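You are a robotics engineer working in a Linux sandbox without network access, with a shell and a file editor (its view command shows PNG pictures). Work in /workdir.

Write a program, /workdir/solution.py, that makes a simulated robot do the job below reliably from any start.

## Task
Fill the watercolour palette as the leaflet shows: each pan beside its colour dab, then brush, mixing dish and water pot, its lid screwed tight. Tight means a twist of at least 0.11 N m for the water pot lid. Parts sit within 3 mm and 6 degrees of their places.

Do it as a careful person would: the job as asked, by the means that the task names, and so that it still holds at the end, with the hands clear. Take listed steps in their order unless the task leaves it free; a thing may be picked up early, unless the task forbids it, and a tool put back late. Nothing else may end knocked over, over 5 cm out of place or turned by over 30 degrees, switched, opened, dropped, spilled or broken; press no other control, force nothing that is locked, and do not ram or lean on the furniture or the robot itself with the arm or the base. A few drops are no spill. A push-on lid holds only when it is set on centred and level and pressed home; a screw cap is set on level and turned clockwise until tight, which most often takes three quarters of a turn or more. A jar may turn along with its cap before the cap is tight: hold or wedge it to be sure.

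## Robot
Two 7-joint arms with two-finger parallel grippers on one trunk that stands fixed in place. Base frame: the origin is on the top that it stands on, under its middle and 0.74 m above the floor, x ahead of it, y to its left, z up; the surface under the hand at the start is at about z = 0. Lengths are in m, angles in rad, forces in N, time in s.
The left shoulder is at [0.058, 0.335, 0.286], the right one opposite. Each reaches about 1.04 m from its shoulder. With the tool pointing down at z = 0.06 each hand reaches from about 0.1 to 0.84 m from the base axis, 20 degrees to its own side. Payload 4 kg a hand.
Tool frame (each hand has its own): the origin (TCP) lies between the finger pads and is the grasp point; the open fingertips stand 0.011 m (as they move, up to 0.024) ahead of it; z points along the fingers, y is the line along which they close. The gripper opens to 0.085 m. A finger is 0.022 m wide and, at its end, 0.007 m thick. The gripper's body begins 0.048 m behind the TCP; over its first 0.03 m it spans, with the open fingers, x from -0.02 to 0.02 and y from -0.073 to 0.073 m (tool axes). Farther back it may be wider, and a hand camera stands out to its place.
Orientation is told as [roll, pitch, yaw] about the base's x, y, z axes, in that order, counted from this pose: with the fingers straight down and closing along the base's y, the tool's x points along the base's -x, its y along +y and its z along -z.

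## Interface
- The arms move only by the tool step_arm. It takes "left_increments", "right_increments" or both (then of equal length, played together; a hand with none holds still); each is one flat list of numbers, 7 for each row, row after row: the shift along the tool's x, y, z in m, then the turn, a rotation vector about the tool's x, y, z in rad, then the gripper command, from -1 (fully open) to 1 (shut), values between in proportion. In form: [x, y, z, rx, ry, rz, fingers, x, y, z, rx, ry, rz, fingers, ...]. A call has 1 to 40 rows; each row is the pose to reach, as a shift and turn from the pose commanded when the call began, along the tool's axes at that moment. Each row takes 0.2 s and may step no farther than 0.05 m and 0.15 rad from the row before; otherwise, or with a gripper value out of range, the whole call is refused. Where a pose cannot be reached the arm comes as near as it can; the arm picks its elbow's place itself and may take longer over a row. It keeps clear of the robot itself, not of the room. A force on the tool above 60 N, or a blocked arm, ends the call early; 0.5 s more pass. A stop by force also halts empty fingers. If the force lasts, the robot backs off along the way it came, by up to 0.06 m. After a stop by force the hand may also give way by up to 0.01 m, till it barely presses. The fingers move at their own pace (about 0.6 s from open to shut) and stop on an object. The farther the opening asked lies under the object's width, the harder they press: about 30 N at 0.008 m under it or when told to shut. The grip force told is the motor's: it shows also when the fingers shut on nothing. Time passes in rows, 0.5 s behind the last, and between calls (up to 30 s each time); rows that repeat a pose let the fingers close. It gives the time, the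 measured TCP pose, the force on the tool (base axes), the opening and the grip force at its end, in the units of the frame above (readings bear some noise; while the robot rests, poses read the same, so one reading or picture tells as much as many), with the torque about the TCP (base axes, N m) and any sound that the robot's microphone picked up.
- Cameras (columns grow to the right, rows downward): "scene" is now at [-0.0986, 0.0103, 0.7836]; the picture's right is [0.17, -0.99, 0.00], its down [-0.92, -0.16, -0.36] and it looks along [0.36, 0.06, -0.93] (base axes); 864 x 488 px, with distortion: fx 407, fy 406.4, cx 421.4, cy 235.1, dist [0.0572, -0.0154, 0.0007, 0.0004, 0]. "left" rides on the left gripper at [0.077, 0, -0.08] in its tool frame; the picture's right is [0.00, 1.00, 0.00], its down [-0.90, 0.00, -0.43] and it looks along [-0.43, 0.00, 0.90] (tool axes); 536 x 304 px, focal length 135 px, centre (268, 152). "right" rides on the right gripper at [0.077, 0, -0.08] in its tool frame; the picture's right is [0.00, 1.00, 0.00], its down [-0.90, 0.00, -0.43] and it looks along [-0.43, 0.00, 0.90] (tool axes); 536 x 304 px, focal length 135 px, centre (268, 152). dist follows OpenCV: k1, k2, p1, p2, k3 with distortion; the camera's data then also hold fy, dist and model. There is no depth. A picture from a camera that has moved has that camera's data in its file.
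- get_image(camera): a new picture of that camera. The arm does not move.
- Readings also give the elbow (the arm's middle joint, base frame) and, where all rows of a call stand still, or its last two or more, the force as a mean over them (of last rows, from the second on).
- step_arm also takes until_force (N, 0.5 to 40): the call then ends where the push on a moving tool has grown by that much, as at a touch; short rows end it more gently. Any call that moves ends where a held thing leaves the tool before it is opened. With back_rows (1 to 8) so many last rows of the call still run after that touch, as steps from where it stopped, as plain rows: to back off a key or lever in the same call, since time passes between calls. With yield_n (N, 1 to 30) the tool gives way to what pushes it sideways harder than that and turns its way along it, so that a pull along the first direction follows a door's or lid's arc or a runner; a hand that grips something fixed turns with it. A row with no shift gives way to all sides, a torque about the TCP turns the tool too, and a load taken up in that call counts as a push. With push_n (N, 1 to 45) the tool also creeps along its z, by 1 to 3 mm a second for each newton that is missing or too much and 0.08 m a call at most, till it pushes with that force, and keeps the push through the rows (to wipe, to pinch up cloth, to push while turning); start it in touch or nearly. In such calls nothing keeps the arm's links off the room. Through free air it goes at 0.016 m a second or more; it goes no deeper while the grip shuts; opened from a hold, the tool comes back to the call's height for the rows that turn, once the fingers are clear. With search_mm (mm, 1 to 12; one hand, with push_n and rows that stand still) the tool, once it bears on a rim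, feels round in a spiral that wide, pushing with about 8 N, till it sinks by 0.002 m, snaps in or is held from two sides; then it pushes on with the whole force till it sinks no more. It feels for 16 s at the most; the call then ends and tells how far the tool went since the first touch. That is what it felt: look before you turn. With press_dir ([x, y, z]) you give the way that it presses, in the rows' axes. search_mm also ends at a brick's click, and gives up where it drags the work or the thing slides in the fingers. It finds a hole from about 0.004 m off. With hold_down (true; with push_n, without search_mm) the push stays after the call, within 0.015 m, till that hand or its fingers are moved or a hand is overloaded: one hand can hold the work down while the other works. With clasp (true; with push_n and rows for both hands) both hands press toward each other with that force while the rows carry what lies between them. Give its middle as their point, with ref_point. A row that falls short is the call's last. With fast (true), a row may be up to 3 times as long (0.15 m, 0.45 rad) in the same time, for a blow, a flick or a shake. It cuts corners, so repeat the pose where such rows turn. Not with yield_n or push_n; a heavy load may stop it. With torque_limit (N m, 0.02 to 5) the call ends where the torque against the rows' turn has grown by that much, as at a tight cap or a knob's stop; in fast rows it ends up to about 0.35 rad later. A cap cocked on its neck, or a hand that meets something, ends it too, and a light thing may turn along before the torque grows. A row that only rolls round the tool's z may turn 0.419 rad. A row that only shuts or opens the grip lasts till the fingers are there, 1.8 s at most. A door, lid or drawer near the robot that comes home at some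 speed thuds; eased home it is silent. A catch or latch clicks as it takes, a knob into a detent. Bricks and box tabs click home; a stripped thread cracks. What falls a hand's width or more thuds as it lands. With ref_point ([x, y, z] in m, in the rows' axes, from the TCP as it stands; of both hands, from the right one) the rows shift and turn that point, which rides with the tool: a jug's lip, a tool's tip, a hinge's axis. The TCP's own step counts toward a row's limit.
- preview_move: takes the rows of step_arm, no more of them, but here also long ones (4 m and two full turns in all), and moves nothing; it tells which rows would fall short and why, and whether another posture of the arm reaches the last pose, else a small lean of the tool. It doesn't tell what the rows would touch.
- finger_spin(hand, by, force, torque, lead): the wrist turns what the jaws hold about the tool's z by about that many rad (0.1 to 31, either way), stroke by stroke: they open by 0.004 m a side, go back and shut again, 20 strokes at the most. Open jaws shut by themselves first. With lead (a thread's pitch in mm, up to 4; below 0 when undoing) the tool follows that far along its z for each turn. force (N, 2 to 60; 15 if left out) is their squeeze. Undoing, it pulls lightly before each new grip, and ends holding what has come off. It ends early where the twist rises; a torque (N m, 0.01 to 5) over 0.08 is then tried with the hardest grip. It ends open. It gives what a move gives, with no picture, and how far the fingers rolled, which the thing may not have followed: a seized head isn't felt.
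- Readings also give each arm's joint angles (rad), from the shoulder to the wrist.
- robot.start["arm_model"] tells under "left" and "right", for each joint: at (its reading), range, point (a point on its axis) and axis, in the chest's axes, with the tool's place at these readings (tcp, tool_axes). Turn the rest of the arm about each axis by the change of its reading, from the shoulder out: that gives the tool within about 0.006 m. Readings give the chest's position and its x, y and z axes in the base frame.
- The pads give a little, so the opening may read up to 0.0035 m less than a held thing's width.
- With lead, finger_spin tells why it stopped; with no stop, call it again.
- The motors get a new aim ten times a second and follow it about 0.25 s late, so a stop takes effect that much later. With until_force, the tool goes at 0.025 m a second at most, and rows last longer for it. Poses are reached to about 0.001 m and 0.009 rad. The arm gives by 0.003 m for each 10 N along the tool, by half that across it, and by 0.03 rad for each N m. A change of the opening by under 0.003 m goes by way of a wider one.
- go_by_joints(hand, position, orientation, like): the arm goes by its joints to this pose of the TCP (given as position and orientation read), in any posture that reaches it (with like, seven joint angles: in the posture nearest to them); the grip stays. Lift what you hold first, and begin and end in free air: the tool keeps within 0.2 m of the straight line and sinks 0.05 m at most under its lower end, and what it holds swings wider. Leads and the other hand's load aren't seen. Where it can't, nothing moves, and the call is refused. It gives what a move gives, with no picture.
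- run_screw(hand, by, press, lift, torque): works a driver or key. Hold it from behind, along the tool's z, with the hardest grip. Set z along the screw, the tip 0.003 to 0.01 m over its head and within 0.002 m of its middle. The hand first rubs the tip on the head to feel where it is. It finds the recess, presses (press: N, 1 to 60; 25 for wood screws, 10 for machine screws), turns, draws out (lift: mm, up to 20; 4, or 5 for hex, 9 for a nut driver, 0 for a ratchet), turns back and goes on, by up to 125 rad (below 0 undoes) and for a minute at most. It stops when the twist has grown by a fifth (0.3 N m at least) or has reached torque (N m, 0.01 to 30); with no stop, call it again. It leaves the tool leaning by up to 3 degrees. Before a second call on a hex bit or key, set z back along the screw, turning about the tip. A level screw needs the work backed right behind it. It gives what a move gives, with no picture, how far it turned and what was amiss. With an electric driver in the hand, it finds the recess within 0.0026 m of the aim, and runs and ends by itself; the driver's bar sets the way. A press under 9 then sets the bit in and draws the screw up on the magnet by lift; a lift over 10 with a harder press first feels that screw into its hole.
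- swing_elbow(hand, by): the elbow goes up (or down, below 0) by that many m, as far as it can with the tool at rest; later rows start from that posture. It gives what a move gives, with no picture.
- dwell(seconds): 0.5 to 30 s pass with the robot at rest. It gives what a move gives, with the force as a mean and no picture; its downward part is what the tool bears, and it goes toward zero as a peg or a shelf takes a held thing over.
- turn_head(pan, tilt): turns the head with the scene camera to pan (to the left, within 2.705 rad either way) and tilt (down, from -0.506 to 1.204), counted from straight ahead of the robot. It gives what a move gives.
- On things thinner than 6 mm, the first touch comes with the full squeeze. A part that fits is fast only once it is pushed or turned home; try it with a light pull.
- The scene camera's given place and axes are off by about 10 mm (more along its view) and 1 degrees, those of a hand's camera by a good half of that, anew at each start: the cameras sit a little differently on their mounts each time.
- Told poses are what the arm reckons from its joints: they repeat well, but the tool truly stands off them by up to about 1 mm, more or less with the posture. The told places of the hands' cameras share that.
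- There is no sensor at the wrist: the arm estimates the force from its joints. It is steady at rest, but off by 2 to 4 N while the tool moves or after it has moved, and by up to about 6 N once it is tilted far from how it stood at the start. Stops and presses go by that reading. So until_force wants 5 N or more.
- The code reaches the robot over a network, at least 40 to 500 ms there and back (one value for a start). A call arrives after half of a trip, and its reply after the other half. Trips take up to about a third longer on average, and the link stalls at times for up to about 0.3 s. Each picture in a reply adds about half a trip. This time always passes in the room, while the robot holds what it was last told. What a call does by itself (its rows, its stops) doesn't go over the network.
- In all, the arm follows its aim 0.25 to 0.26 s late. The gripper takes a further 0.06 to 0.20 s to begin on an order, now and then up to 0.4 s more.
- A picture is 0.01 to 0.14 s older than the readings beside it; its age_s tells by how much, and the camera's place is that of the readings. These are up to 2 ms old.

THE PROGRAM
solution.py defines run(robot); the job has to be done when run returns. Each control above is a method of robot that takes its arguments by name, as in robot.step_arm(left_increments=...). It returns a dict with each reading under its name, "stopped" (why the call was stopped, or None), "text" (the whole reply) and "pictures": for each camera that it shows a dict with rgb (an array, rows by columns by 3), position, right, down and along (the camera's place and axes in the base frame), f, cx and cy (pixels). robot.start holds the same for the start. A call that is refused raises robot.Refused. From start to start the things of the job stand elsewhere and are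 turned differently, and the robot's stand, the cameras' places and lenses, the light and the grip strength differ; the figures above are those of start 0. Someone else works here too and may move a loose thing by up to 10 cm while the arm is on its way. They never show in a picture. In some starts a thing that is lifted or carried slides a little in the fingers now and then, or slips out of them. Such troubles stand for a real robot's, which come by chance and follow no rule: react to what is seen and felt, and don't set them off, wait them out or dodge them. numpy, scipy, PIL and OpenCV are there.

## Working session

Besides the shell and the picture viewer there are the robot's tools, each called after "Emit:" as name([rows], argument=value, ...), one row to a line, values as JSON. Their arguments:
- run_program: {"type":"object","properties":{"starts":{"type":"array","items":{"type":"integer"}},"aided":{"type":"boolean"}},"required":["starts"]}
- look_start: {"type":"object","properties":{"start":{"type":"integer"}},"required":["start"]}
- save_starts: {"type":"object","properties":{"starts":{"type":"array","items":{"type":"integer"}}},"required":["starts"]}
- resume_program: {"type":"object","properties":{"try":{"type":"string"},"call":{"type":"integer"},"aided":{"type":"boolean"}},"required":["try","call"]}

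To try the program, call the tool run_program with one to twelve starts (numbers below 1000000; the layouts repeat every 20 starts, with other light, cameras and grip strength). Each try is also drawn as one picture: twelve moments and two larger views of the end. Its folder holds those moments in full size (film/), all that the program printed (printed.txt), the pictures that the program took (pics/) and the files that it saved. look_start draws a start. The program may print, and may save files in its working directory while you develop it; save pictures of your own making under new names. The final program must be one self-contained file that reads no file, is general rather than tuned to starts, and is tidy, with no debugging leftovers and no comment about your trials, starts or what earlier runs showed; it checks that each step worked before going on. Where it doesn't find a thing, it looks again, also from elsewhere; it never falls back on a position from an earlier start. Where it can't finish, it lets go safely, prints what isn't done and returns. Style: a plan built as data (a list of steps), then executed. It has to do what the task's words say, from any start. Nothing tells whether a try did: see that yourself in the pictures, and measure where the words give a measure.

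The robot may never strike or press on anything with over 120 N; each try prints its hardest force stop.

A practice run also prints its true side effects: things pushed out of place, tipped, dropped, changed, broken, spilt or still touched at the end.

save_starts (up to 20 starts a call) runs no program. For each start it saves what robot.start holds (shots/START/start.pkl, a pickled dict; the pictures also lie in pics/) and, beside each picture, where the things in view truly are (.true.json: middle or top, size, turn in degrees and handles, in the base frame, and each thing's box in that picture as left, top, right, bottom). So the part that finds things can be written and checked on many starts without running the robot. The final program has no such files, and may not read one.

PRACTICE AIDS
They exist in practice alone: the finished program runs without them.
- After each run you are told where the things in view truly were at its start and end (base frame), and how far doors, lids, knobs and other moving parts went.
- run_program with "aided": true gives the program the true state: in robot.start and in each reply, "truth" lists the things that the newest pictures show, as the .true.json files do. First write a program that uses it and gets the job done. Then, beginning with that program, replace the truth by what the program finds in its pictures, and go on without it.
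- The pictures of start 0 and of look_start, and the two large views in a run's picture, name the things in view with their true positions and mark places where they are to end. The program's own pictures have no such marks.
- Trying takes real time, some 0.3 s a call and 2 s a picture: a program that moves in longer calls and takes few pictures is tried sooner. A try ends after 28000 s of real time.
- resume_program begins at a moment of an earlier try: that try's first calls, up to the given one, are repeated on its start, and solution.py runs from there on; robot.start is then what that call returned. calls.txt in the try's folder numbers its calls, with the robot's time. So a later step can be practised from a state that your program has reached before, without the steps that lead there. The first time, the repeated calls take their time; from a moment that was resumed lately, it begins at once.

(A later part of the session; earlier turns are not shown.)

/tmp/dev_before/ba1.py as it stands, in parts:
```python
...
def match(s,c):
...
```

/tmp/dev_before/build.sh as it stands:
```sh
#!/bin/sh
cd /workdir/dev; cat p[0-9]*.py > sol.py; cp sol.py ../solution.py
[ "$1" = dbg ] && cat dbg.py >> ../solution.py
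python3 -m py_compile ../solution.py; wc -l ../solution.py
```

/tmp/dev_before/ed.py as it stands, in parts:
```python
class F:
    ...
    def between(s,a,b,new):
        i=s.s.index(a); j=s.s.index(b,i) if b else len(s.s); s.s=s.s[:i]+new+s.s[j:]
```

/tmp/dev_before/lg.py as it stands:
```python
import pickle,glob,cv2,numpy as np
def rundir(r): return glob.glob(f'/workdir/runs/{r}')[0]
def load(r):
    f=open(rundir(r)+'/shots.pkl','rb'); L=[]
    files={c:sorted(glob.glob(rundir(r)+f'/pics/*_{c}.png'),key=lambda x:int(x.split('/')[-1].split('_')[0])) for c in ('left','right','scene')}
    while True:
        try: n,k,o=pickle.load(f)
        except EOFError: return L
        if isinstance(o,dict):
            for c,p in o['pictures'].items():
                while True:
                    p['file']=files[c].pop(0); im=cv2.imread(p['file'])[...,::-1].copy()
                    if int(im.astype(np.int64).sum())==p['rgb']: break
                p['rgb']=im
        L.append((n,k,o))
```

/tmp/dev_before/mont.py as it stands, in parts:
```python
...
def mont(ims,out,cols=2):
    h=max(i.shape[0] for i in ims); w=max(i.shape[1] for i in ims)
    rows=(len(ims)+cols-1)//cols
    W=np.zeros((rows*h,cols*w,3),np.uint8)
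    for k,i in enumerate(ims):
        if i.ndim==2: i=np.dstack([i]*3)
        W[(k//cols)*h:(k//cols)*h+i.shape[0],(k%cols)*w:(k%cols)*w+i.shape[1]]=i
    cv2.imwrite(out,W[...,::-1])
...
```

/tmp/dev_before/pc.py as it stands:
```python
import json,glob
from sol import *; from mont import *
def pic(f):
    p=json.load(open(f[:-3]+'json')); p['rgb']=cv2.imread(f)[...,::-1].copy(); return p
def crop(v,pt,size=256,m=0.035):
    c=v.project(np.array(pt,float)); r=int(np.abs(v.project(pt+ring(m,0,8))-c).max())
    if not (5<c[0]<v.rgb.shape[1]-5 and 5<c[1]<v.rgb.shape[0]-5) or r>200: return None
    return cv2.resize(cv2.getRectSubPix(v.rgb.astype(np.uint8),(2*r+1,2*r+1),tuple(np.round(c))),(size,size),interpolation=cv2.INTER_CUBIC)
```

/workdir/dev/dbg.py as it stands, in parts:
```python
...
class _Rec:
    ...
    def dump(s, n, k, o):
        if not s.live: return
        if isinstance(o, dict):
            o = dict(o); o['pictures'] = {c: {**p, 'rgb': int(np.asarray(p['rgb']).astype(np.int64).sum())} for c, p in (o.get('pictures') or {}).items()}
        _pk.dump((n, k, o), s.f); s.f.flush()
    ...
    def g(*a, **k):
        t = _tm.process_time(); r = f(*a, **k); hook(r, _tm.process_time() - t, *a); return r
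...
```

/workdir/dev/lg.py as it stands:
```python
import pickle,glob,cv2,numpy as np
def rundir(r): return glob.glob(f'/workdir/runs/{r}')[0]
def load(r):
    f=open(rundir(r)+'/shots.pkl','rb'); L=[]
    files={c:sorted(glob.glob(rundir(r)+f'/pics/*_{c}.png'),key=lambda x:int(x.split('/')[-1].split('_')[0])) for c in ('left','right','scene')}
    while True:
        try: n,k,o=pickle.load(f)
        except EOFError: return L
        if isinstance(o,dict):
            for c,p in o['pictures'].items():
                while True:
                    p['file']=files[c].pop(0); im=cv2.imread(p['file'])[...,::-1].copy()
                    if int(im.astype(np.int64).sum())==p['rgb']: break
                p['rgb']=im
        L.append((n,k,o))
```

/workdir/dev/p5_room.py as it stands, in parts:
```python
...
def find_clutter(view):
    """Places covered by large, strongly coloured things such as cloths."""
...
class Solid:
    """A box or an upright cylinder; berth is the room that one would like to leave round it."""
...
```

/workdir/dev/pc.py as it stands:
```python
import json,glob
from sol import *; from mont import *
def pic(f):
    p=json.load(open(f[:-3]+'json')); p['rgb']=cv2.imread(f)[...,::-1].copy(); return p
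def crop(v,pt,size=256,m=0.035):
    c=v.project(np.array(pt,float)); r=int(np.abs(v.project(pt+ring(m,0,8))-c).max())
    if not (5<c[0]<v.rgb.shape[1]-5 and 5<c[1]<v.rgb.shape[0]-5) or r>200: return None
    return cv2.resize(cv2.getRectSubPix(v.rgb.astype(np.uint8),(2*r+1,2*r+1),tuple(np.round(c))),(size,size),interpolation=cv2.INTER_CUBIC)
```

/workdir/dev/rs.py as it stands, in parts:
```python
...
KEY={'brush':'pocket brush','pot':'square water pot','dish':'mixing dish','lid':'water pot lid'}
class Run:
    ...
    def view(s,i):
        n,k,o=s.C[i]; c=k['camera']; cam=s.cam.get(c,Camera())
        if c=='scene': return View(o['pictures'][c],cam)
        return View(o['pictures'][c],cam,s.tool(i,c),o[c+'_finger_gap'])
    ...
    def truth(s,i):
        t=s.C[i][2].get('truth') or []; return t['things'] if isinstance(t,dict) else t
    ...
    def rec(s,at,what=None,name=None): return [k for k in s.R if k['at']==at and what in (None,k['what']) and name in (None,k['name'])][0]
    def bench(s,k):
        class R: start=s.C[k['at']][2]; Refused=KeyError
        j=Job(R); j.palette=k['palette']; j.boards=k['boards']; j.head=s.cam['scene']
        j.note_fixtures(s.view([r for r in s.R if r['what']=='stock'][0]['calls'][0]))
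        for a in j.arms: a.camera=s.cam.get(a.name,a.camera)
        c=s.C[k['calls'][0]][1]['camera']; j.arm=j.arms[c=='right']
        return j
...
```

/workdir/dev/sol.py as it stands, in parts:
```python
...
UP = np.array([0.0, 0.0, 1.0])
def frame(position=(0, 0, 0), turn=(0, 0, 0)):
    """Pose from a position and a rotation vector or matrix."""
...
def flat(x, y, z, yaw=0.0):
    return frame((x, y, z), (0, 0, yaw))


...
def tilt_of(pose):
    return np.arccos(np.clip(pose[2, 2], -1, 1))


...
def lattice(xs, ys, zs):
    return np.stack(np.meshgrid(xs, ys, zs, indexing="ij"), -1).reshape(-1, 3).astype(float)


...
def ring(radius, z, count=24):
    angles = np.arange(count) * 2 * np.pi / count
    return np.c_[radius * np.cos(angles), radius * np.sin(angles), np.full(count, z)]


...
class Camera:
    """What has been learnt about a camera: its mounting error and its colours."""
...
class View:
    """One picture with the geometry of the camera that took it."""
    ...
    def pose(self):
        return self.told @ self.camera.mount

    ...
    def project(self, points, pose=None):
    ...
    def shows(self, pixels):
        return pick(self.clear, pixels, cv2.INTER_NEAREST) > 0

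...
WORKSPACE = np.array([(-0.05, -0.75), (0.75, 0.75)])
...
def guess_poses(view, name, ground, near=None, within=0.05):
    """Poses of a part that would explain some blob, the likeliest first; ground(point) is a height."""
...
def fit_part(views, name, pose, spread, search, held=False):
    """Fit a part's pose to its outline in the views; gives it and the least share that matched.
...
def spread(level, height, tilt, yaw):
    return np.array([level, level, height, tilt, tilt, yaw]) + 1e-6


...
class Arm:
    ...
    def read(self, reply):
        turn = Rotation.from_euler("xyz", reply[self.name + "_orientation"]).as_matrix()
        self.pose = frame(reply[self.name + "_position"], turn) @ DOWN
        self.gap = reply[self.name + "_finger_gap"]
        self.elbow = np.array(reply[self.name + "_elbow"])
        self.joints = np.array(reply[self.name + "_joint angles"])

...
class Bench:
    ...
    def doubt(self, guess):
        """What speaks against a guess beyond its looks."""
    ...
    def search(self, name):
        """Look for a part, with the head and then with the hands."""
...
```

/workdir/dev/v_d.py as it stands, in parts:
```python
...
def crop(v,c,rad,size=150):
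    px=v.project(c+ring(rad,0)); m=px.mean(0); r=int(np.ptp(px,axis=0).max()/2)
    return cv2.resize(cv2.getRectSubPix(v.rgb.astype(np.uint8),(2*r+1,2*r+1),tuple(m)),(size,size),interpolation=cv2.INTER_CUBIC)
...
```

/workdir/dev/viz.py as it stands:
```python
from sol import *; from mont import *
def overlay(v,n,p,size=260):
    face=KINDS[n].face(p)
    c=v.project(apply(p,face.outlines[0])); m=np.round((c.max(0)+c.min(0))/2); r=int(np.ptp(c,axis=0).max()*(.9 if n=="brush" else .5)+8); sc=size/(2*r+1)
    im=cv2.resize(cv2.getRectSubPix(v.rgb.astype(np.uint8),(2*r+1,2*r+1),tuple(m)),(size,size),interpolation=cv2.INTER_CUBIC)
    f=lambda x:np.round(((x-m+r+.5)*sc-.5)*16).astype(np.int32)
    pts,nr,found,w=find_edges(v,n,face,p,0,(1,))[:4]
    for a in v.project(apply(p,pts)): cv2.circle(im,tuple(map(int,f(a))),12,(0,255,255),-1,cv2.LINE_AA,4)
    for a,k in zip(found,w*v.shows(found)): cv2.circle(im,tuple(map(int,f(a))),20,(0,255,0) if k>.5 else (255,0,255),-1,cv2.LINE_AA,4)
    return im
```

```bash
cd /workdir/dev; cat > crop.py <<'E'
from rs import *
import sys
# crop.py RUN:call:name[:radius] -> both views round the true place of the most tilted thing of that kind near the guess
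ims=[]
for a in sys.argv[1:]:
    s,at,n=a.split(':')[:3]; r=Run(s); k=r.rec(int(at),'measure',n)
    for c in k['calls']:
        v=r.view(c); T=[t for t in r.truth(c) if t['name']==KEY.get(n,'paint pan') and np.linalg.norm(t['centre']-k['pose'][:3,3])<.09]
        t=max(T,key=lambda t:t['tilt']) if T else dict(centre=k['pose'][:3,3]); print(s,c,t.get('centre'),t.get('yaw'),t.get('tilt'))
        m=v.project(np.array([t['centre']]))[0]; R=45
        im=cv2.resize(cv2.getRectSubPix(v.rgb.astype(np.uint8),(2*R+1,2*R+1),tuple(map(float,m))),(320,320),interpolation=cv2.INTER_CUBIC); ims.append(im)
mont(ims,'/tmp/a.png',4)
E
./py crop.py 018_start25:473:dish 018_start26:554:black 018_start32:312:black 018_start36:389:black
```

```text
018_start25 471 [0.284, -0.163, 0.023] -110.0 30
018_start25 473 [0.284, -0.163, 0.023] -110.0 30
018_start26 552 [0.299, 0.111, 0.027] -161.0 167
018_start26 554 [0.299, 0.111, 0.027] -161.0 167
018_start32 310 [0.257, -0.027, 0.03] -90.0 151
018_start32 312 [0.257, -0.027, 0.03] -90.0 151
018_start36 387 [0.283, -0.039, 0.027] 80.0 163
018_start36 389 [0.283, -0.039, 0.027] 80.0 163
```

View /tmp/a.png

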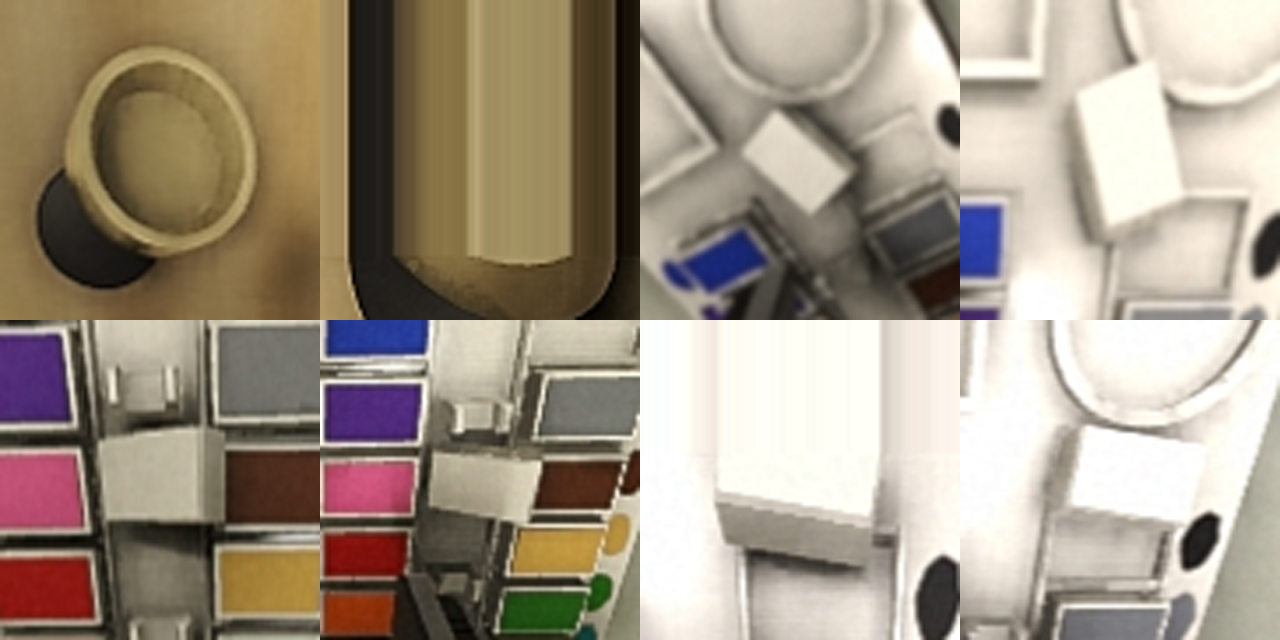

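```bash
cd /workdir/dev; cat p3*.py | sed -n 1,75p; cat p7*.py
```

```text
# ---------------------------------------------------------------- pictures

CAMERA_IN_TOOL = frame((0.077, 0, -0.0803), (0, -0.4451, 0)) @ flat(0, 0, 0, np.pi / 2)


def fingertip(gap):
    """How far the fingertips stand ahead of the TCP at this opening."""
    return np.sqrt(0.057 ** 2 - (gap / 2 - 0.0055) ** 2) - 0.0326


@dataclass
class Camera:
    """What has been learnt about a camera: its mounting error and its colours."""
    mount: np.ndarray = field(default_factory=frame)
    white: np.ndarray = field(default_factory=lambda: np.full(3, 210.0))
    colours: dict = field(default_factory=lambda: {k: np.array(c) for k, c in COLOURS.items()})


class View:
    """One picture with the geometry of the camera that took it."""

    def __init__(self, picture, camera, tool=None, gap=None):
        self.camera, self.rgb = camera, np.asarray(picture["rgb"], np.float32)
        axes = np.array([picture[k] for k in ("right", "down", "along")]).T
        self.told = frame(picture["position"], Rotation.from_matrix(axes).as_matrix())
        self.focal = np.array([picture["f"], picture.get("fy", picture["f"])])
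        self.centre = np.array([picture["cx"], picture["cy"]]) - 0.5
        self.dist = np.asarray(picture.get("dist", np.zeros(5)), float)
        self.clear = np.ones(self.rgb.shape[:2], np.uint8)
        self.blobs = self.tool = None
        if tool is not None:
            self.told = blend(self.told, tool @ CAMERA_IN_TOOL, 0.5)
            self.tool = self.told @ inverse(CAMERA_IN_TOOL)
            self.mask_fingers(gap)

    @property
    def pose(self):
        return self.told @ self.camera.mount

    def mask_fingers(self, gap):
        tip = fingertip(gap)
        for side in (-1, 1):
            pad = lattice([-0.012, 0.012], side * (gap / 2 + np.array([0, 0.009])), [tip + 0.001, -0.02])
            link = np.r_[lattice([-0.016, 0.016], side * (gap / 2 + np.array([0.004, 0.018])), [tip - 0.018]),
                         lattice([-0.021, 0.021], [side * 0.01, side * 0.08], [-0.048])]
            for piece in (pad, link):
                hull = cv2.convexHull(np.round(self.project(apply(self.tool, piece))).astype(np.int32))
                cv2.fillConvexPoly(self.clear, hull, 0)

    def project(self, points, pose=None):
        seen = apply(inverse(self.pose if pose is None else pose), points)
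        xy = np.clip(seen[..., :2] / np.maximum(seen[..., 2:], 1e-3), -50, 50)
        if self.dist.any():
            k1, k2, p1, p2, k3 = self.dist
            r2 = np.minimum((xy ** 2).sum(-1, keepdims=True), 2.0)
            skew = np.array([p2, p1])
            xy = xy * (1 + r2 * (k1 + r2 * (k2 + r2 * k3)) + 2 * (xy @ skew)[..., None]) + r2 * skew
        return xy * self.focal + self.centre

    def on_level(self, pixels, z):
        """Where the rays through these pixels meet the level z."""
        xy = (np.asarray(pixels, float).reshape(-1, 2) - self.centre) / self.focal
        if self.dist.any():
            xy = cv2.undistortPoints(xy[:, None], np.eye(3), self.dist)[:, 0]
        pose = self.pose
        rays = np.c_[xy, np.ones(len(xy))] @ pose[:3, :3].T
        return pose[:3, 3] + rays * (z - pose[2, 3]) / np.minimum(rays[:, 2:], -1e-3)

    def shows(self, pixels):
        return pick(self.clear, pixels, cv2.INTER_NEAREST) > 0

    def colour_at(self, pixels):
        return pick(self.rgb, pixels) / self.camera.white


# ---------------------------------------------------------------- choosing grips and views

STEEPEST = np.cos(np.radians(63))
PICK_PLAYS = (0.014, 0.009, 0.005)
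RELEASE_PLAYS = (0.006, 0.0035)
LOOK_OPENING = 0.05

# Places in the tool's frame that its camera sees past the fingers.
IN_SIGHT = np.array([(0.02, 0, 0), (0.11, 0, 0), (0.05, 0.07, 0), (0.05, -0.07, 0), (0.09, 0.06, 0), (0.09, -0.06, 0)])
CLOSE = np.concatenate([IN_SIGHT + UP * z for z in (0.06, 0.08, 0.11, 0.16)])
FAR = np.concatenate([IN_SIGHT + UP * z for z in (0.14, 0.2)])


@dataclass(eq=False)
class Grip:
    """The tool's pose in a part's frame."""
    tool: np.ndarray
    width: float
    cost: float


@dataclass(eq=False)
class Stance:
    """A tool pose at which a part is taken or left, with the fingers' opening there."""
    tool: np.ndarray
    opening: float
    cost: float


@dataclass(eq=False)
class Transfer:
    arm: Arm
    grip: Grip
    pick: Stance
    place: Stance
    cost: float
    final: bool


@functools.lru_cache(None)
def grips_of(kind):
    """All ways to grip a kind of part, the surest first."""
    patch = lattice(np.linspace(-1, 1, 13) * kind.patch[0], [0], np.linspace(-1, 1, 17) * kind.patch[1])
    grips = []
    for yaw in np.radians(range(0, 360 // kind.symmetry, 90)):
        side = flat(*kind.grip_at, yaw)
        width = 2 * abs(side[:3, 1] @ kind.half)
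        for pitch, shift, depth in itertools.product(np.radians(range(-165, 181, 15)), np.arange(-3, 4) * 0.003,
                                                     0.004 - 0.0015 * np.arange(8)):
            tips = frame(turn=(0, pitch, 0)) @ DOWN @ frame((shift, 0, depth))
            x, _, z = apply(inverse(tips), patch).T
            covered = (abs(x) < 0.0111) & (z < 0)
            if width < 0.05 and covered.mean() > 0.2:
                cost = (1.5 * (1 - covered.mean()) + 1.2 * abs(pitch)
                        + 60 * abs(patch[covered, 0].mean()) + 20 * abs(shift))
                grips.append(Grip(side @ tips @ frame((0, 0, -fingertip(width))), width, cost))
    return sorted(grips, key=lambda grip: grip.cost)


def drawn_back(tool, by):
    """The tool moved up between the planes of its fingers."""
    return frame(by * unit(UP - tool[2, 1] * tool[:3, 1])) @ tool


def best_stance(arm, room, tools, width, plays, start, limit=np.inf):
    """The easiest of these tool poses that is clear and costs less than the limit, or None."""
    tools = [tool for tool in tools if -tool[2, 2] > STEEPEST]
    costs = [arm.strain(tool) + 1.5 * (1 + tool[2, 2]) + 0.6 * np.tanh(arm.effort(start, tool)) for tool in tools]
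    best = None
    for index in np.argsort(costs):
        tool = tools[index]
        for rank, play in enumerate(plays):
            cost = costs[index] + 0.35 * rank
            if cost >= limit:
                break
            gaps = room.hand_gaps(tool, width + play, width)
            cost += 0.7 * room.crowding(gaps)
            if gaps.min() > 0 and cost < limit and all(
                    room.hand_gaps(drawn_back(tool, by), width + play).min() > 0 for by in (0.015, 0.05)):
                best, limit = Stance(tool, width + play, cost), cost
    return best


def plan_transfer(rooms, grips, poses, goals, final):
    """The best way to take a part from one of its equal poses to one of the goals, or None."""
    best, limit = None, np.inf
    for grip in grips:
        picks, places = (np.array(some) @ grip.tool for some in (poses, goals))
        if max(picks[:, 2, 2].min(), places[:, 2, 2].min()) > -STEEPEST:
            continue
        for arm, room in rooms.items():
            pick = best_stance(arm, room, picks, grip.width, PICK_PLAYS, arm.aim, limit - grip.cost)
            place = pick and best_stance(arm, room, places, grip.width, RELEASE_PLAYS, pick.tool,
                                         limit - grip.cost - pick.cost)
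            if place:
                limit = grip.cost + pick.cost + place.cost
                best = Transfer(arm, grip, pick, place, limit, final)
        if grip.cost > limit or (best and grip.cost > best.grip.cost + 1):
            break
    return best


def resting(kind, spot, rest):
    """Poses of a part that lies on a spot, turned all ways."""
    return [flat(*spot, yaw) @ raised(rest, -kind.bottom(rest)) for yaw in np.radians(range(0, 360, 30))]


def plan_detour(rooms, kind, pose, spots, last_grip):
    """A transfer to a free spot that leaves a part fit for its last grip, nearer to upright, or handy for that."""
    def plan(poses, goals):
        return plan_transfer(rooms, grips_of(kind), poses, goals, False) if goals else None

    def better(spot):
        if tilt_of(pose) > 2.2:
            return resting(kind, spot, frame(turn=ON_SIDE if kind is PAN else ON_END))
        return [goal for goal in resting(kind, spot, frame())
                if any(arm.strain(equal @ last_grip.tool) < 1 for arm in rooms for equal in kind.equals(goal))]

    for spot in spots:
        transfer = plan(kind.equals(pose), better(spot))
        if transfer:
            return transfer
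    for spot in spots if tilt_of(pose) > TIPPED else []:
        lying = resting(kind, spot, frame(turn=levelled(pose)[:3, :3]))
        onward = plan([equal for one in lying for equal in kind.equals(one)], better(spot))
        transfer = onward and plan(kind.equals(pose), kind.equals(onward.pick.tool @ inverse(onward.grip.tool)))
        if transfer:
            return transfer
    return None


def eye_of(tool):
    return apply(tool, CAMERA_IN_TOOL[:3, 3])


def unseen(tool, points):
    """The share of the points that the hand's camera would have out of its picture or behind the fingers."""
    seen = apply(inverse(tool @ CAMERA_IN_TOOL), points)
    x, y = (seen[:, :2] / np.maximum(seen[:, 2:], 1e-3)).T
    return np.mean((abs(x) > 1.6) | (abs(y) > 0.95) | (y > 0.08) & (abs(x) > 0.17))


def vantage(arm, room, point, offsets, wish):
    """A tool pose that has the point in sight at one of the offsets; wish(tool, ray) adds to its cost."""
    leans = [(0, 0, 0), *ring(0.35, 0, 4), *ring(0.75, 0, 4)]
    options = []
    for yaw, lean in itertools.product(yaw_of(arm.aim @ DOWN) + np.radians(range(0, 360, 30)), leans):
        turned = flat(*point, yaw) @ frame(turn=lean) @ DOWN
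        for offset in offsets:
            tool = frame(apply(turned, np.negative(offset)), turned[:3, :3])
            sight = eye_of(tool) - point
            if 0.6 < unit(sight)[2] < 0.975:
                cost = arm.strain(tool) + 0.6 * np.linalg.norm(lean) + 8 * np.linalg.norm(sight)
                if cost < np.inf:
                    options.append((cost + arm.effort(arm.aim, tool) + wish(tool, unit(sight)), tool))
    for _, tool in sorted(options, key=lambda option: option[0]):
        gaps = room.hand_gaps(tool, LOOK_OPENING)
        if gaps.min() > 0.015 and not room.crowding(gaps) and not room.hides(eye_of(tool), point, 0.03):
            return tool
    raise Setback("there is no room to look from")
```

```bash
cd /workdir/dev; cat > t_lost.py <<'E'
from rs import *
import sys
# t_lost.py RUN:call:name:x,y,z:lastcall -> rank and cost of the right guess in each later view
for a in sys.argv[1:]:
    s,at,n,p,last=a.split(':'); r=Run(s); k=r.rec(int(at),'measure',n); j=r.bench(k); p=np.array(eval(p))/1000
    print('==',a)
    for c in [c for c in r.shots if k['calls'][0]<=c<=int(last)]:
        v=r.view(c)
        if not v.shows(v.project(p[None]))[0] or (np.linalg.norm(v.pose[:3,3]-p)>.36 and r.C[c][1]['camera']!='scene'): continue
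        G=guess_poses(v,n,j.ground); ok=[(i,g) for i,g in enumerate(G) if np.linalg.norm(g.pose[:2,3]-p[:2])<.016]
        print(c,r.C[c][1]['camera'],'d%.2f'%np.linalg.norm(v.pose[:3,3]-p),' '.join('#%d c%.1f+%.1f t%.0f m%.2f'%(i,g.cost,j.doubt(g),np.degrees(tilt_of(g.pose)),fit_part([v],n,g.pose,spread(0.003, 0.001, 0.03, 0.2),2)[1]) for i,g in ok[:2]))
E
./py t_lost.py 018_start25:473:dish:284,-163,23:600 018_start26:554:black:299,111,27:645 018_start32:312:black:257,-27,30:400 018_start36:389:black:283,-39,27:470 018_start38:273:brown:279,-21,29:402
```

```text
== 018_start25:473:dish:284,-163,23:600
471 left d0.12 #0 c1.0+0.0 t0 m0.55 #1 c1.7+2.0 t20 m0.98
478 scene d0.86 
489 scene d0.86 
526 scene d0.86 
547 left d0.23 #4 c4.0+2.0 t20 m0.40
551 scene d0.86 
579 scene d0.86 
588 scene d0.86 #16 c3.9+2.0 t20 m0.57
== 018_start26:554:black:299,111,27:645
552 left d0.15 #1 c2.9+4.2 t180 m1.00 #9 c3.4+4.2 t90 m0.65
554 left d0.15 #29 c4.4+4.2 t90 m0.51
557 scene d0.87 #25 c3.1+4.2 t90 m0.50
567 scene d0.87 #26 c3.1+4.2 t90 m0.50
570 left d0.21 #8 c3.6+4.2 t180 m0.67
572 left d0.22 #21 c4.6+4.2 t90 m0.50 #28 c4.8+4.2 t180 m0.77
577 scene d0.87 #26 c3.1+4.2 t90 m0.50
588 scene d0.87 #22 c3.0+4.2 t90 m0.62
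601 scene d0.87 #21 c3.0+4.2 t90 m0.42
622 left d0.33 #10 c3.4+4.2 t90 m0.58 #12 c3.5+4.2 t180 m0.71
637 right d0.23 #6 c3.4+4.2 t90 m0.55 #8 c3.5+4.2 t180 m0.95
642 left d0.23 #15 c3.9+4.2 t180 m0.75 #27 c4.4+4.2 t90 m0.65
== 018_start32:312:black:257,-27,30:400
310 left d0.14 #15 c4.1+4.2 t90 m0.61 #23 c4.3+4.2 t180 m0.68
312 left d0.16 
314 left d0.14 #24 c4.5+4.2 t90 m0.44 #27 c4.6+4.2 t180 m0.73
316 left d0.15 #5 c3.1+4.2 t90 m0.68 #6 c3.1+4.2 t180 m0.69
320 scene d0.84 #9 c2.6+4.2 t180 m1.00 #13 c2.7+4.2 t90 m0.71
323 left d0.16 #14 c3.9+4.2 t90 m0.50 #23 c4.2+4.2 t90 m0.57
325 left d0.17 #7 c3.6+4.2 t180 m0.69 #8 c3.6+4.2 t90 m0.46
329 scene d0.84 #15 c2.7+4.2 t90 m0.71 #18 c2.9+4.2 t180 m1.00
335 right d0.15 
337 right d0.22 #8 c3.4+0.0 t0 m0.63 #24 c4.1+4.2 t90 m0.63
341 scene d0.84 #9 c2.6+4.2 t180 m1.00 #12 c2.7+4.2 t90 m0.71
347 right d0.32 
352 left d0.29 #16 c3.9+4.2 t180 m0.46 #19 c4.2+4.2 t90 m0.71
362 left d0.22 #6 c3.3+4.2 t180 m0.76 #15 c3.8+4.2 t90 m0.60
377 right d0.21 #25 c4.4+0.0 t0 m0.68
386 left d0.16 #20 c4.9+4.2 t180 m0.60
399 right d0.17 #0 c3.1+4.2 t90 m0.64 #21 c5.2+4.2 t90 m0.58
== 018_start36:389:black:283,-39,27:470
387 left d0.14 #15 c4.7+4.2 t90 m0.62
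389 left d0.14 
393 scene d0.84 #24 c3.3+4.2 t90 m0.46
399 right d0.35 
404 left d0.31 #20 c4.0+4.2 t180 m0.69 #22 c4.1+4.2 t90 m0.60
414 scene d0.84 #27 c3.3+4.2 t90 m0.68
421 right d0.35 
426 left d0.31 #18 c3.7+4.2 t180 m0.81 #19 c3.7+4.2 t90 m0.57
436 left d0.21 #5 c2.8+4.2 t180 m0.95 #11 c3.4+4.2 t90 m0.58
451 right d0.24 #1 c4.0+0.0 t0 m0.48 #10 c4.5+0.0 t20 m0.66
465 right d0.13 
467 right d0.16 #14 c4.5+4.2 t90 m0.59 #17 c4.6+4.2 t180 m0.74
469 right d0.16 
== 018_start38:273:brown:279,-21,29:402
271 left d0.15 #0 c2.6+4.2 t180 m0.90 #1 c3.3+4.2 t90 m0.59
273 left d0.14 #0 c3.2+4.2 t90 m0.49 #6 c4.5+4.2 t180 m0.67
277 scene d0.84 
283 right d0.33 #1 c3.9+4.2 t90 m0.53 #3 c4.3+4.2 t180 m0.54
288 left d0.32 #5 c3.8+4.2 t180 m0.38 #13 c4.3+4.2 t90 m0.57
301 scene d0.84 
307 right d0.33 #0 c3.2+4.2 t90 m0.79 #8 c4.2+4.2 t180 m0.67
309 right d0.19 #4 c4.0+4.2 t90 m0.59 #9 c5.0+4.2 t180 m0.69
311 right d0.16 
315 scene d0.84 
321 right d0.33 #19 c5.2+4.2 t180 m0.75
326 left d0.32 #4 c3.9+4.2 t180 m0.62 #13 c4.4+4.2 t90 m0.57
336 left d0.23 
360 scene d0.84 
366 right d0.33 #16 c5.1+4.2 t180 m0.58
371 left d0.32 #4 c3.3+4.2 t180 m0.69 #10 c4.0+4.2 t90 m0.63
381 left d0.23 
396 right d0.22 #23 c5.0+4.2 t90 m0.57
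```

```bash
cd /workdir; cat > dev/costs.py <<'E'
import re,glob,sys,numpy as np,collections
D=collections.defaultdict(list)
for run in sys.argv[1:]:
  for f in glob.glob(f'/workdir/runs/{run}_*/printed.txt'):
    for l in open(f):
        m=re.search(r'\[(\d+) .*measure (\w+) \[(.*?)\] y\S+ t(\S+) c(\S+) (white)? ?\| err \[(.*?)\]',l)
        if m:
            e=np.linalg.norm([float(x) for x in m[7].split()]); k=m[2] if m[2] in('dish','pot','lid','brush') else 'pan'
            D[k,bool(m[6]),e<8].append((float(m[5])-.15*(float(m[4])>57.3),f.split('/')[-2],m[1],m[2]))
for k in sorted(D):
    c=np.array([x[0] for x in D[k]]); print(k,len(c),np.percentile(c,[0,10,50,90,97,99,100]).round(2), sorted(D[k])[-4:] if k[2] else sorted(D[k])[:5])
E
python3 dev/costs.py 016 017 018 | cut -c1-330
```

```text
('brush', False, np.False_) 2 [0.24 0.24 0.24 0.24 0.24 0.24 0.24] [(0.24, '018_start23', '362', 'brush'), (0.24, '018_start28', '325', 'brush')]
('brush', False, np.True_) 117 [0.02 0.1  0.15 0.23 0.29 0.35 0.4 ] [(0.29, '016_start64', '352', 'brush'), (0.33, '016_start52', '360', 'brush'), (0.35, '016_start42', '339', 'brush'), (0.4, '018_start36', '971', 'brush')]
('dish', False, np.False_) 7 [0.45 0.46 0.48 0.49 0.5  0.5  0.5 ] [(0.45, '018_start25', '497', 'dish'), (0.46, '018_start25', '501', 'dish'), (0.46, '018_start25', '514', 'dish'), (0.48, '018_start25', '482', 'dish'), (0.48, '018_start25', '566', 'dish')]
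('dish', False, np.True_) 120 [0.   0.03 0.13 0.24 0.35 0.39 0.41] [(0.37, '018_start22', '475', 'dish'), (0.38, '016_start47', '401', 'dish'), (0.39, '016_start52', '436', 'dish'), (0.41, '016_start52', '383', 'dish')]
('lid', False, np.False_) 6 [0.36 0.38 0.41 0.48 0.48 0.48 0.48] [(0.36, '018_start38', '1016', 'lid'), (0.39, '018_start38', '721', 'lid'), (0.4, '018_start38', '855', 'lid'), (0.42, '018_start38', '1061', 'lid'), (0.47, '018_start38', '674', 'lid')]
('lid', False, np.True_) 162 [0.   0.01 0.11 0.23 0.28 0.32 0.4 ] [(0.31, '017_start93', '397', 'lid'), (0.32, '018_start36', '1090', 'lid'), (0.33, '016_start52', '432', 'lid'), (0.4, '018_start36', '368', 'lid')]
('pan', False, np.False_) 10 [0.24 0.27 0.37 0.47 0.49 0.5  0.5 ] [(0.24, '018_start36', '475', 'black'), (0.27, '018_start38', '739', 'brown'), (0.29, '018_start26', '183', 'black'), (0.3, '018_start36', '758', 'black'), (0.32, '018_start26', '666', 'black')]
('pan', False, np.True_) 1982 [0.   0.   0.06 0.14 0.24 0.33 0.5 ] [(0.46, '018_start41', '454', 'black'), (0.48, '018_start29', '112', 'ochre'), (0.49, '018_start36', '866', 'black'), (0.5, '018_start29', '183', 'red')]
('pan', True, np.False_) 4 [0.12 0.14 0.21 0.24 0.25 0.25 0.25] [(0.12, '018_start38', '613', 'brown'), (0.19999999999999998, '018_start30', '711', 'yellow'), (0.22, '018_start30', '828', 'yellow'), (0.25, '018_start30', '269', 'yellow')]
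('pan', True, np.True_) 85 [0.   0.   0.08 0.21 0.23 0.24 0.24] [(0.23, '018_start26', '956', 'black'), (0.23, '018_start30', '241', 'yellow'), (0.24000000000000002, '018_start30', '119', 'grey'), (0.24000000000000002, '018_start30', '119', 'yellow')]
('pot', False, np.False_) 1 [0.44 0.44 0.44 0.44 0.44 0.44 0.44] [(0.44, '018_start27', '387', 'pot')]
('pot', False, np.True_) 95 [0.02 0.08 0.19 0.33 0.39 0.42 0.49] [(0.38, '016_start73', '390', 'pot'), (0.41999999999999993, '018_start32', '855', 'pot'), (0.42, '018_start36', '323', 'pot'), (0.49, '018_start26', '862', 'pot')]
```

```bash
cd /workdir; cat > /tmp/s4.py <<'E'
import re,glob,numpy as np
np.set_printoptions(precision=0,suppress=True)
for f in sorted(glob.glob('/workdir/runs/01[1367]_*/printed.txt')):
    L=open(f).read().split('\n')
    for i,l in enumerate(L):
        m=re.match(r'put (\w+): .*(left the tool|slipped)',l)
        if m:
            n=m[1]; g=lambda l:re.search(r'measure %s (NONE at )?\[(.*?)\] y\S+ t(\S+)'%n,l)
            v=lambda m:np.array([float(x) for x in m[2].split()])
            pick=[v(g(x)) for x in L[:i] if g(x) and not g(x)[1]][-1]
            after=[g(x) for x in L[i:] if g(x)]; land=[a for a in after if not a[1]][0]
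            stop=v(after[0]); 
            print(f.split('/')[-2],n,'pick',pick,'stop',stop if after[0][1] else '?','land',v(land),land[3], 'd(stop,land) %.0f d(pick,land) %.0f'%(np.linalg.norm((stop-v(land))[:2]),np.linalg.norm((pick-v(land))[:2])))
E
python3 /tmp/s4.py
```

```text
011_start30 brush pick [ 413. -231.   19.] stop ? land [ 412. -232.   17.] 2.5 d(stop,land) 0 d(pick,land) 1
011_start32 brush pick [261. 195.  12.] stop [262.  79.   4.] land [250. 164.  10.] 0.4 d(stop,land) 86 d(pick,land) 32
013_start41 purple pick [ 66. 231.   7.] stop [185.  44.   6.] land [132. 108.   6.] 0.7 d(stop,land) 83 d(pick,land) 140
013_start41 dish pick [ 345. -383.   13.] stop [ 298. -150.   26.] land [ 336. -183.   17.] 20.5 d(stop,land) 50 d(pick,land) 201
013_start46 blue pick [ 271. -286.    5.] stop [324.  21.   6.] land [305. -84.  12.] 2.0 d(stop,land) 107 d(pick,land) 205
016_start81 teal pick [289. 175.  12.] stop [280.  54.  24.] land [292. 151.  11.] 1.2 d(stop,land) 97 d(pick,land) 25
016_start81 dish pick [ 344. -383.   14.] stop ? land [ 343. -382.   14.] 0.5 d(stop,land) 0 d(pick,land) 1
017_start57 grey pick [382. 306.  12.] stop [345. 180.  12.] land [375. 283.  12.] 1.3 d(stop,land) 108 d(pick,land) 24
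017_start59 blue pick [ 204. -359.    6.] stop [ 252. -185.   12.] land [ 235. -277.   15.] 93.2 d(stop,land) 94 d(pick,land) 87
017_start59 ochre pick [364. 330.  13.] stop ? land [365. 308.  12.] 0.2 d(stop,land) 0 d(pick,land) 23
```

```bash
cd /workdir/dev; cat ed.py; cat p1*.py | sed -n 1,96p; mkdir -p old18; cp p[0-9]*.py old18/
```

```text
class F:
    def __init__(s,f): s.f=f; s.s=open(f).read()
    def __enter__(s): return s
    def __exit__(s,t,*a):
        if t is None: open(s.f,'w').write(s.s)
    def r(s,a,b,n=1):
        assert s.s.count(a)>=1 and (n==0 or s.s.count(a)==n),(s.f,s.s.count(a),a); s.s=s.s.replace(a,b)
    def between(s,a,b,new):
        i=s.s.index(a); j=s.s.index(b,i) if b else len(s.s); s.s=s.s[:i]+new+s.s[j:]
"""Fill the watercolour palette: twelve pans, brush, mixing dish, water pot and its lid.

The colour dabs on the palette calibrate the cameras and give the reference colours.
Every part is measured from close by, gripped, measured again in the fingers, set down
by touch and checked in its place.  Poses are 4 x 4 matrices in the base frame.
"""
import contextlib
import functools
import itertools
from dataclasses import dataclass, field

import cv2
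import numpy as np
from scipy.optimize import least_squares
from scipy.spatial.transform import Rotation


# ---------------------------------------------------------------- geometry

UP = np.array([0.0, 0.0, 1.0])


def frame(position=(0, 0, 0), turn=(0, 0, 0)):
    """Pose from a position and a rotation vector or matrix."""
    pose = np.eye(4)
    turn = np.asarray(turn, float)
    pose[:3, :3] = turn if turn.ndim == 2 else cv2.Rodrigues(turn)[0]
    pose[:3, 3] = position
    return pose


def flat(x, y, z, yaw=0.0):
    return frame((x, y, z), (0, 0, yaw))


def inverse(pose):
    return frame(-pose[:3, :3].T @ pose[:3, 3], pose[:3, :3].T)


def apply(pose, points):
    return np.asarray(points, float) @ pose[:3, :3].T + pose[:3, 3]


def raised(pose, by):
    return frame(UP * by) @ pose


def turn_of(pose):
    return Rotation.from_matrix(pose[:3, :3]).as_rotvec()


def yaw_of(pose):
    return np.arctan2(pose[1, 0] - pose[0, 1], pose[0, 0] + pose[1, 1])


def tilt_of(pose):
    return np.arccos(np.clip(pose[2, 2], -1, 1))


def apart(a, b):
    """Level distance between two poses."""
    return np.linalg.norm(a[:2, 3] - b[:2, 3])


def blend(a, b, share):
    step = inverse(a) @ b
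    return a @ frame(step[:3, 3] * share, turn_of(step) * share)


def wrap(angle):
    return (angle + np.pi) % (2 * np.pi) - np.pi


def unit(vectors):
    return vectors / np.maximum(np.linalg.norm(vectors, axis=-1, keepdims=True), 1e-12)


def lattice(xs, ys, zs):
    return np.stack(np.meshgrid(xs, ys, zs, indexing="ij"), -1).reshape(-1, 3).astype(float)


def oblong(half_x, half_y, z):
    return np.array([(half_x, half_y, z), (-half_x, half_y, z),
                     (-half_x, -half_y, z), (half_x, -half_y, z)])


def along_sides(corners, count):
    shares = (np.arange(count)[:, None, None] + 0.5) / count
    return (corners * (1 - shares) + np.roll(corners, -1, 0) * shares).reshape(-1, 3)


def ring(radius, z, count=24):
    angles = np.arange(count) * 2 * np.pi / count
    return np.c_[radius * np.cos(angles), radius * np.sin(angles), np.full(count, z)]
```

```bash
cd /workdir/dev; cat > /tmp/s5.py <<'E'
import pickle,sys,glob,numpy as np
def recs(r):
    f=open(r,'rb')
    while True:
        try: yield pickle.load(f)
        except Exception: return
D={}
for r in sorted(glob.glob('/workdir/runs/01[1-8]_*/shots.pkl')):
    s=int(r.split('start')[1].split('/')[0])
    for n,k,o in recs(r):
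        if n[0]=='#' or not isinstance(o,dict): continue
        t=o.get('truth') or []; t=t['things'] if isinstance(t,dict) else t
        for x in t:
            if x['name'] not in ('paint pan','water pot lid','mixing dish','square water pot','pocket brush','watercolour palette','paint parts board','palette leaflet'): D.setdefault((s%20,x['name']),(x.get('centre'),x.get('top_z')))
for k in sorted(D): print(k,D[k])
E
./py /tmp/s5.py; cat mk_heads.py; cat t_room.py | head -30
```

```text
(0, 'yellow t-shirt') ([0.311, -0.529, 0.037], 0.114)
(5, 'yellow t-shirt') ([0.311, -0.429, 0.037], 0.114)
(6, 'yellow t-shirt') ([0.311, -0.429, 0.037], 0.114)
(9, 'yellow t-shirt') ([0.311, -0.429, 0.037], 0.114)
(17, 'yellow t-shirt') ([0.311, -0.629, 0.037], 0.114)
(18, 'yellow t-shirt') ([0.407, -0.409, 0.026], 0.065)
from rs import *
import pickle,glob,os,sys
P='/workdir/dev/heads.pkl'
H=pickle.load(open(P,'rb')) if os.path.exists(P) else {}
for run in sys.argv[1:]:
  for d in sorted(glob.glob('/workdir/runs/%s_*'%run)):
    n=d.split('/')[-1]
    if n in H: continue
    r=Run(n); k=[k for k in r.R if k['what']=='stock'][0]
    H[n]=dict(pic=r.C[k['calls'][0]][2]['pictures']['scene'],cam=k['cam'],palette=k['palette'],truth=r.truth(k['calls'][0]))
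    del r
pickle.dump(H,open(P,'wb'))
from t_col import *
ims=[]
for s in (0,1,4,6,7,9,12,15,16):
    d,v,P=scene(s); t=time.time(); L=find_leaflet(v,P); t1=time.time(); B=find_boards(v); C=find_clutter(v); im=v.rgb.astype(np.uint8).copy()
    print(s,None if L is None else (L[:2,3],np.degrees(yaw_of(L)).round()),[(b[:2,3],np.degrees(yaw_of(b)).round()) for b in B],len(C),round(t1-t,1),round(time.time()-t1,1))
    for q in ([] if L is None else [apply(L@LEAFLET_LEAN,LEAFLET)])+[apply(b,BOARD) for b in B]: cv2.polylines(im,[v.project(q).round().astype(np.int32)],True,(255,0,0))
    for c in C: cv2.circle(im,tuple(map(int,v.project(c))),2,(0,0,255),-1)
    ims.append(im[:300,220:760])
mont(ims,'../pics/a.png',3)
```

```bash
cd /workdir/dev; cat > /tmp/e1.py <<'E'
from ed import F
with F('p5_room.py') as f:
    f.between('def find_clutter','@dataclass\nclass Solid','''def find_clutter(view):
    """Places covered by large, strongly coloured things such as cloths, at the height that a heap may have there."""
    colour = cv2.blur(view.rgb, (3, 3)) / view.camera.white
    vivid = (colour.min(-1) < 0.42 * colour.max(-1)).astype(np.uint8) * view.clear
    vivid = cv2.morphologyEx(cv2.morphologyEx(vivid, cv2.MORPH_CLOSE, np.ones((3, 3))),
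                             cv2.MORPH_OPEN, cv2.getStructuringElement(cv2.MORPH_ELLIPSE, (23, 23)))
    grid = lattice(*(np.arange(low, high, 0.025) for low, high in WORKSPACE.T), [0])
    heights = np.zeros(len(grid))
    for inset, seen, height in ((0.02, 0.04, 0.05), (0.028, 0.05, 0.085), (0.036, 0.08, 0.12)):
        bodies = grid[:, None] + np.r_[ring(inset, 0.005, 8), ring(0.012, seen, 8)]
        heights[pick(vivid, view.project(bodies), cv2.INTER_NEAREST).all(1)] = height
    return (grid + np.outer(heights, UP))[heights > 0]


''')
with F('p8_bench.py') as f:
    f.r('[Solid(frame(point), (0.016, 0.016, 0.05), True, 0.015) for point in find_clutter(view)]','[Solid(flat(x, y, 0), (0.016, 0.016, z), True, 0.015) for x, y, z in find_clutter(view)]')
E
./py /tmp/e1.py; ./build.sh; cat > /tmp/s6.py <<'E'
from rs import *
import pickle
H=pickle.load(open('heads.pkl','rb')); ims=[]
for n,h in list(H.items()):
    v=View(h['pic'],Camera(**h['cam'])); C=find_clutter(v); im=cv2.resize(v.rgb.astype(np.uint8),None,fx=3,fy=3,interpolation=cv2.INTER_CUBIC)
    print(n,[(C[:,2]==z).sum() for z in (.05,.085,.12)],C.mean(0)*1000 if len(C) else '',end='; ')
    for c in C: cv2.circle(im,tuple(map(int,v.project(c*(1,1,0))*3+1)),4,{.05:(0,0,255),.085:(0,255,0),.12:(255,0,0)}[c[2]],-1)
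    if len(C):
        m=v.project(np.median(C,0)*(1,1,.5))*3; ims.append(cv2.getRectSubPix(im,(360,360),tuple(map(float,m))))
mont(ims[::4][:9],'/tmp/a.png',3)
E
./py /tmp/s6.py | sed 's/np.int64//g'
```

```text
1983 ../solution.py
011_start22 [(3), (8), (8)] [ 319.7 -531.6   94.2]; 011_start23 [(6), (5), (3)] [ 312.5 -578.6   77.5]; 011_start24 [(4), (2), (3)] [ 272.2 -536.1   81.1]; 011_start25 [(5), (8), (13)] [ 323.1 -436.5   95.8]; 011_start26 [(2), (8), (9)] [ 310.5 -421.1   97.9]; 011_start27 [(4), (6), (2)] [ 293.8 -610.4   79.2]; 011_start28 [(4), (6), (0)] [ 302.5 -507.5   71. ]; 011_start29 [(2), (7), (2)] [ 284.1 -409.1   85. ]; 011_start30 [(6), (6), (9)] [ 322.6 -527.4   90. ]; 011_start32 [(2), (4), (2)] [ 278.1 -596.9   85. ]; 011_start33 [(5), (5), (3)] [ 275.  -615.4   79.6]; 011_start34 [(5), (6), (11)] [ 328.4 -537.5   94.5]; 013_start31 [(5), (3), (8)] [ 290.6 -484.4   91.6]; 013_start35 [(3), (7), (4)] [ 300.  -421.4   87.5]; 013_start36 [(3), (6), (9)] [ 320.8 -580.6   96.7]; 013_start37 [(4), (8), (11)] [ 321.7 -626.1   95.7]; 013_start38 [(5), (8), (10)] [ 316.3 -623.9   92.6]; 013_start39 [(3), (6), (2)] [ 300.  -520.5   81.8]; 013_start40 [(5), (7), (10)] [ 326.1 -533.    93. ]; 013_start41 [(5), (7), (11)] [ 321.7 -626.1   94.1]; 013_start46 [(1), (5), (0)] [ 270.8 -420.8   79.2]; 013_start48 [(4), (6), (3)] [ 305.8 -519.2   82.3]; 013_start49 [(5), (7), (12)] [ 322.9 -431.2   95.2]; 013_start54 [(4), (6), (10)] [ 320.  -525.    95.5]; 016_start42 [(3), (9), (6)] [ 319.4 -526.4   90.8]; 016_start43 [(3), (6), (10)] [ 322.4 -577.6   97.9]; 016_start44 [(0), (0), (0)] ; 016_start45 [(6), (7), (11)] [ 318.7 -426.    92.3]; 016_start47 [(6), (6), (4)] [ 300.  -620.3   80.6]; 016_start50 [(6), (5), (11)] [ 328.4 -537.5   93. ]; 016_start52 [(3),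 (2), (0)] [ 255. -615.   64.]; 016_start53 [(3), (5), (0)] [ 265.6 -593.7   71.9]; 016_start61 [(6), (7), (10)] [ 315.2 -617.4   91.1]; 016_start64 [(4), (5), (4)] [ 286.5 -528.8   85. ]; 016_start73 [(6), (4), (9)] [ 273.7 -626.3   90.5]; 016_start81 [(0), (0), (0)] ; 
```

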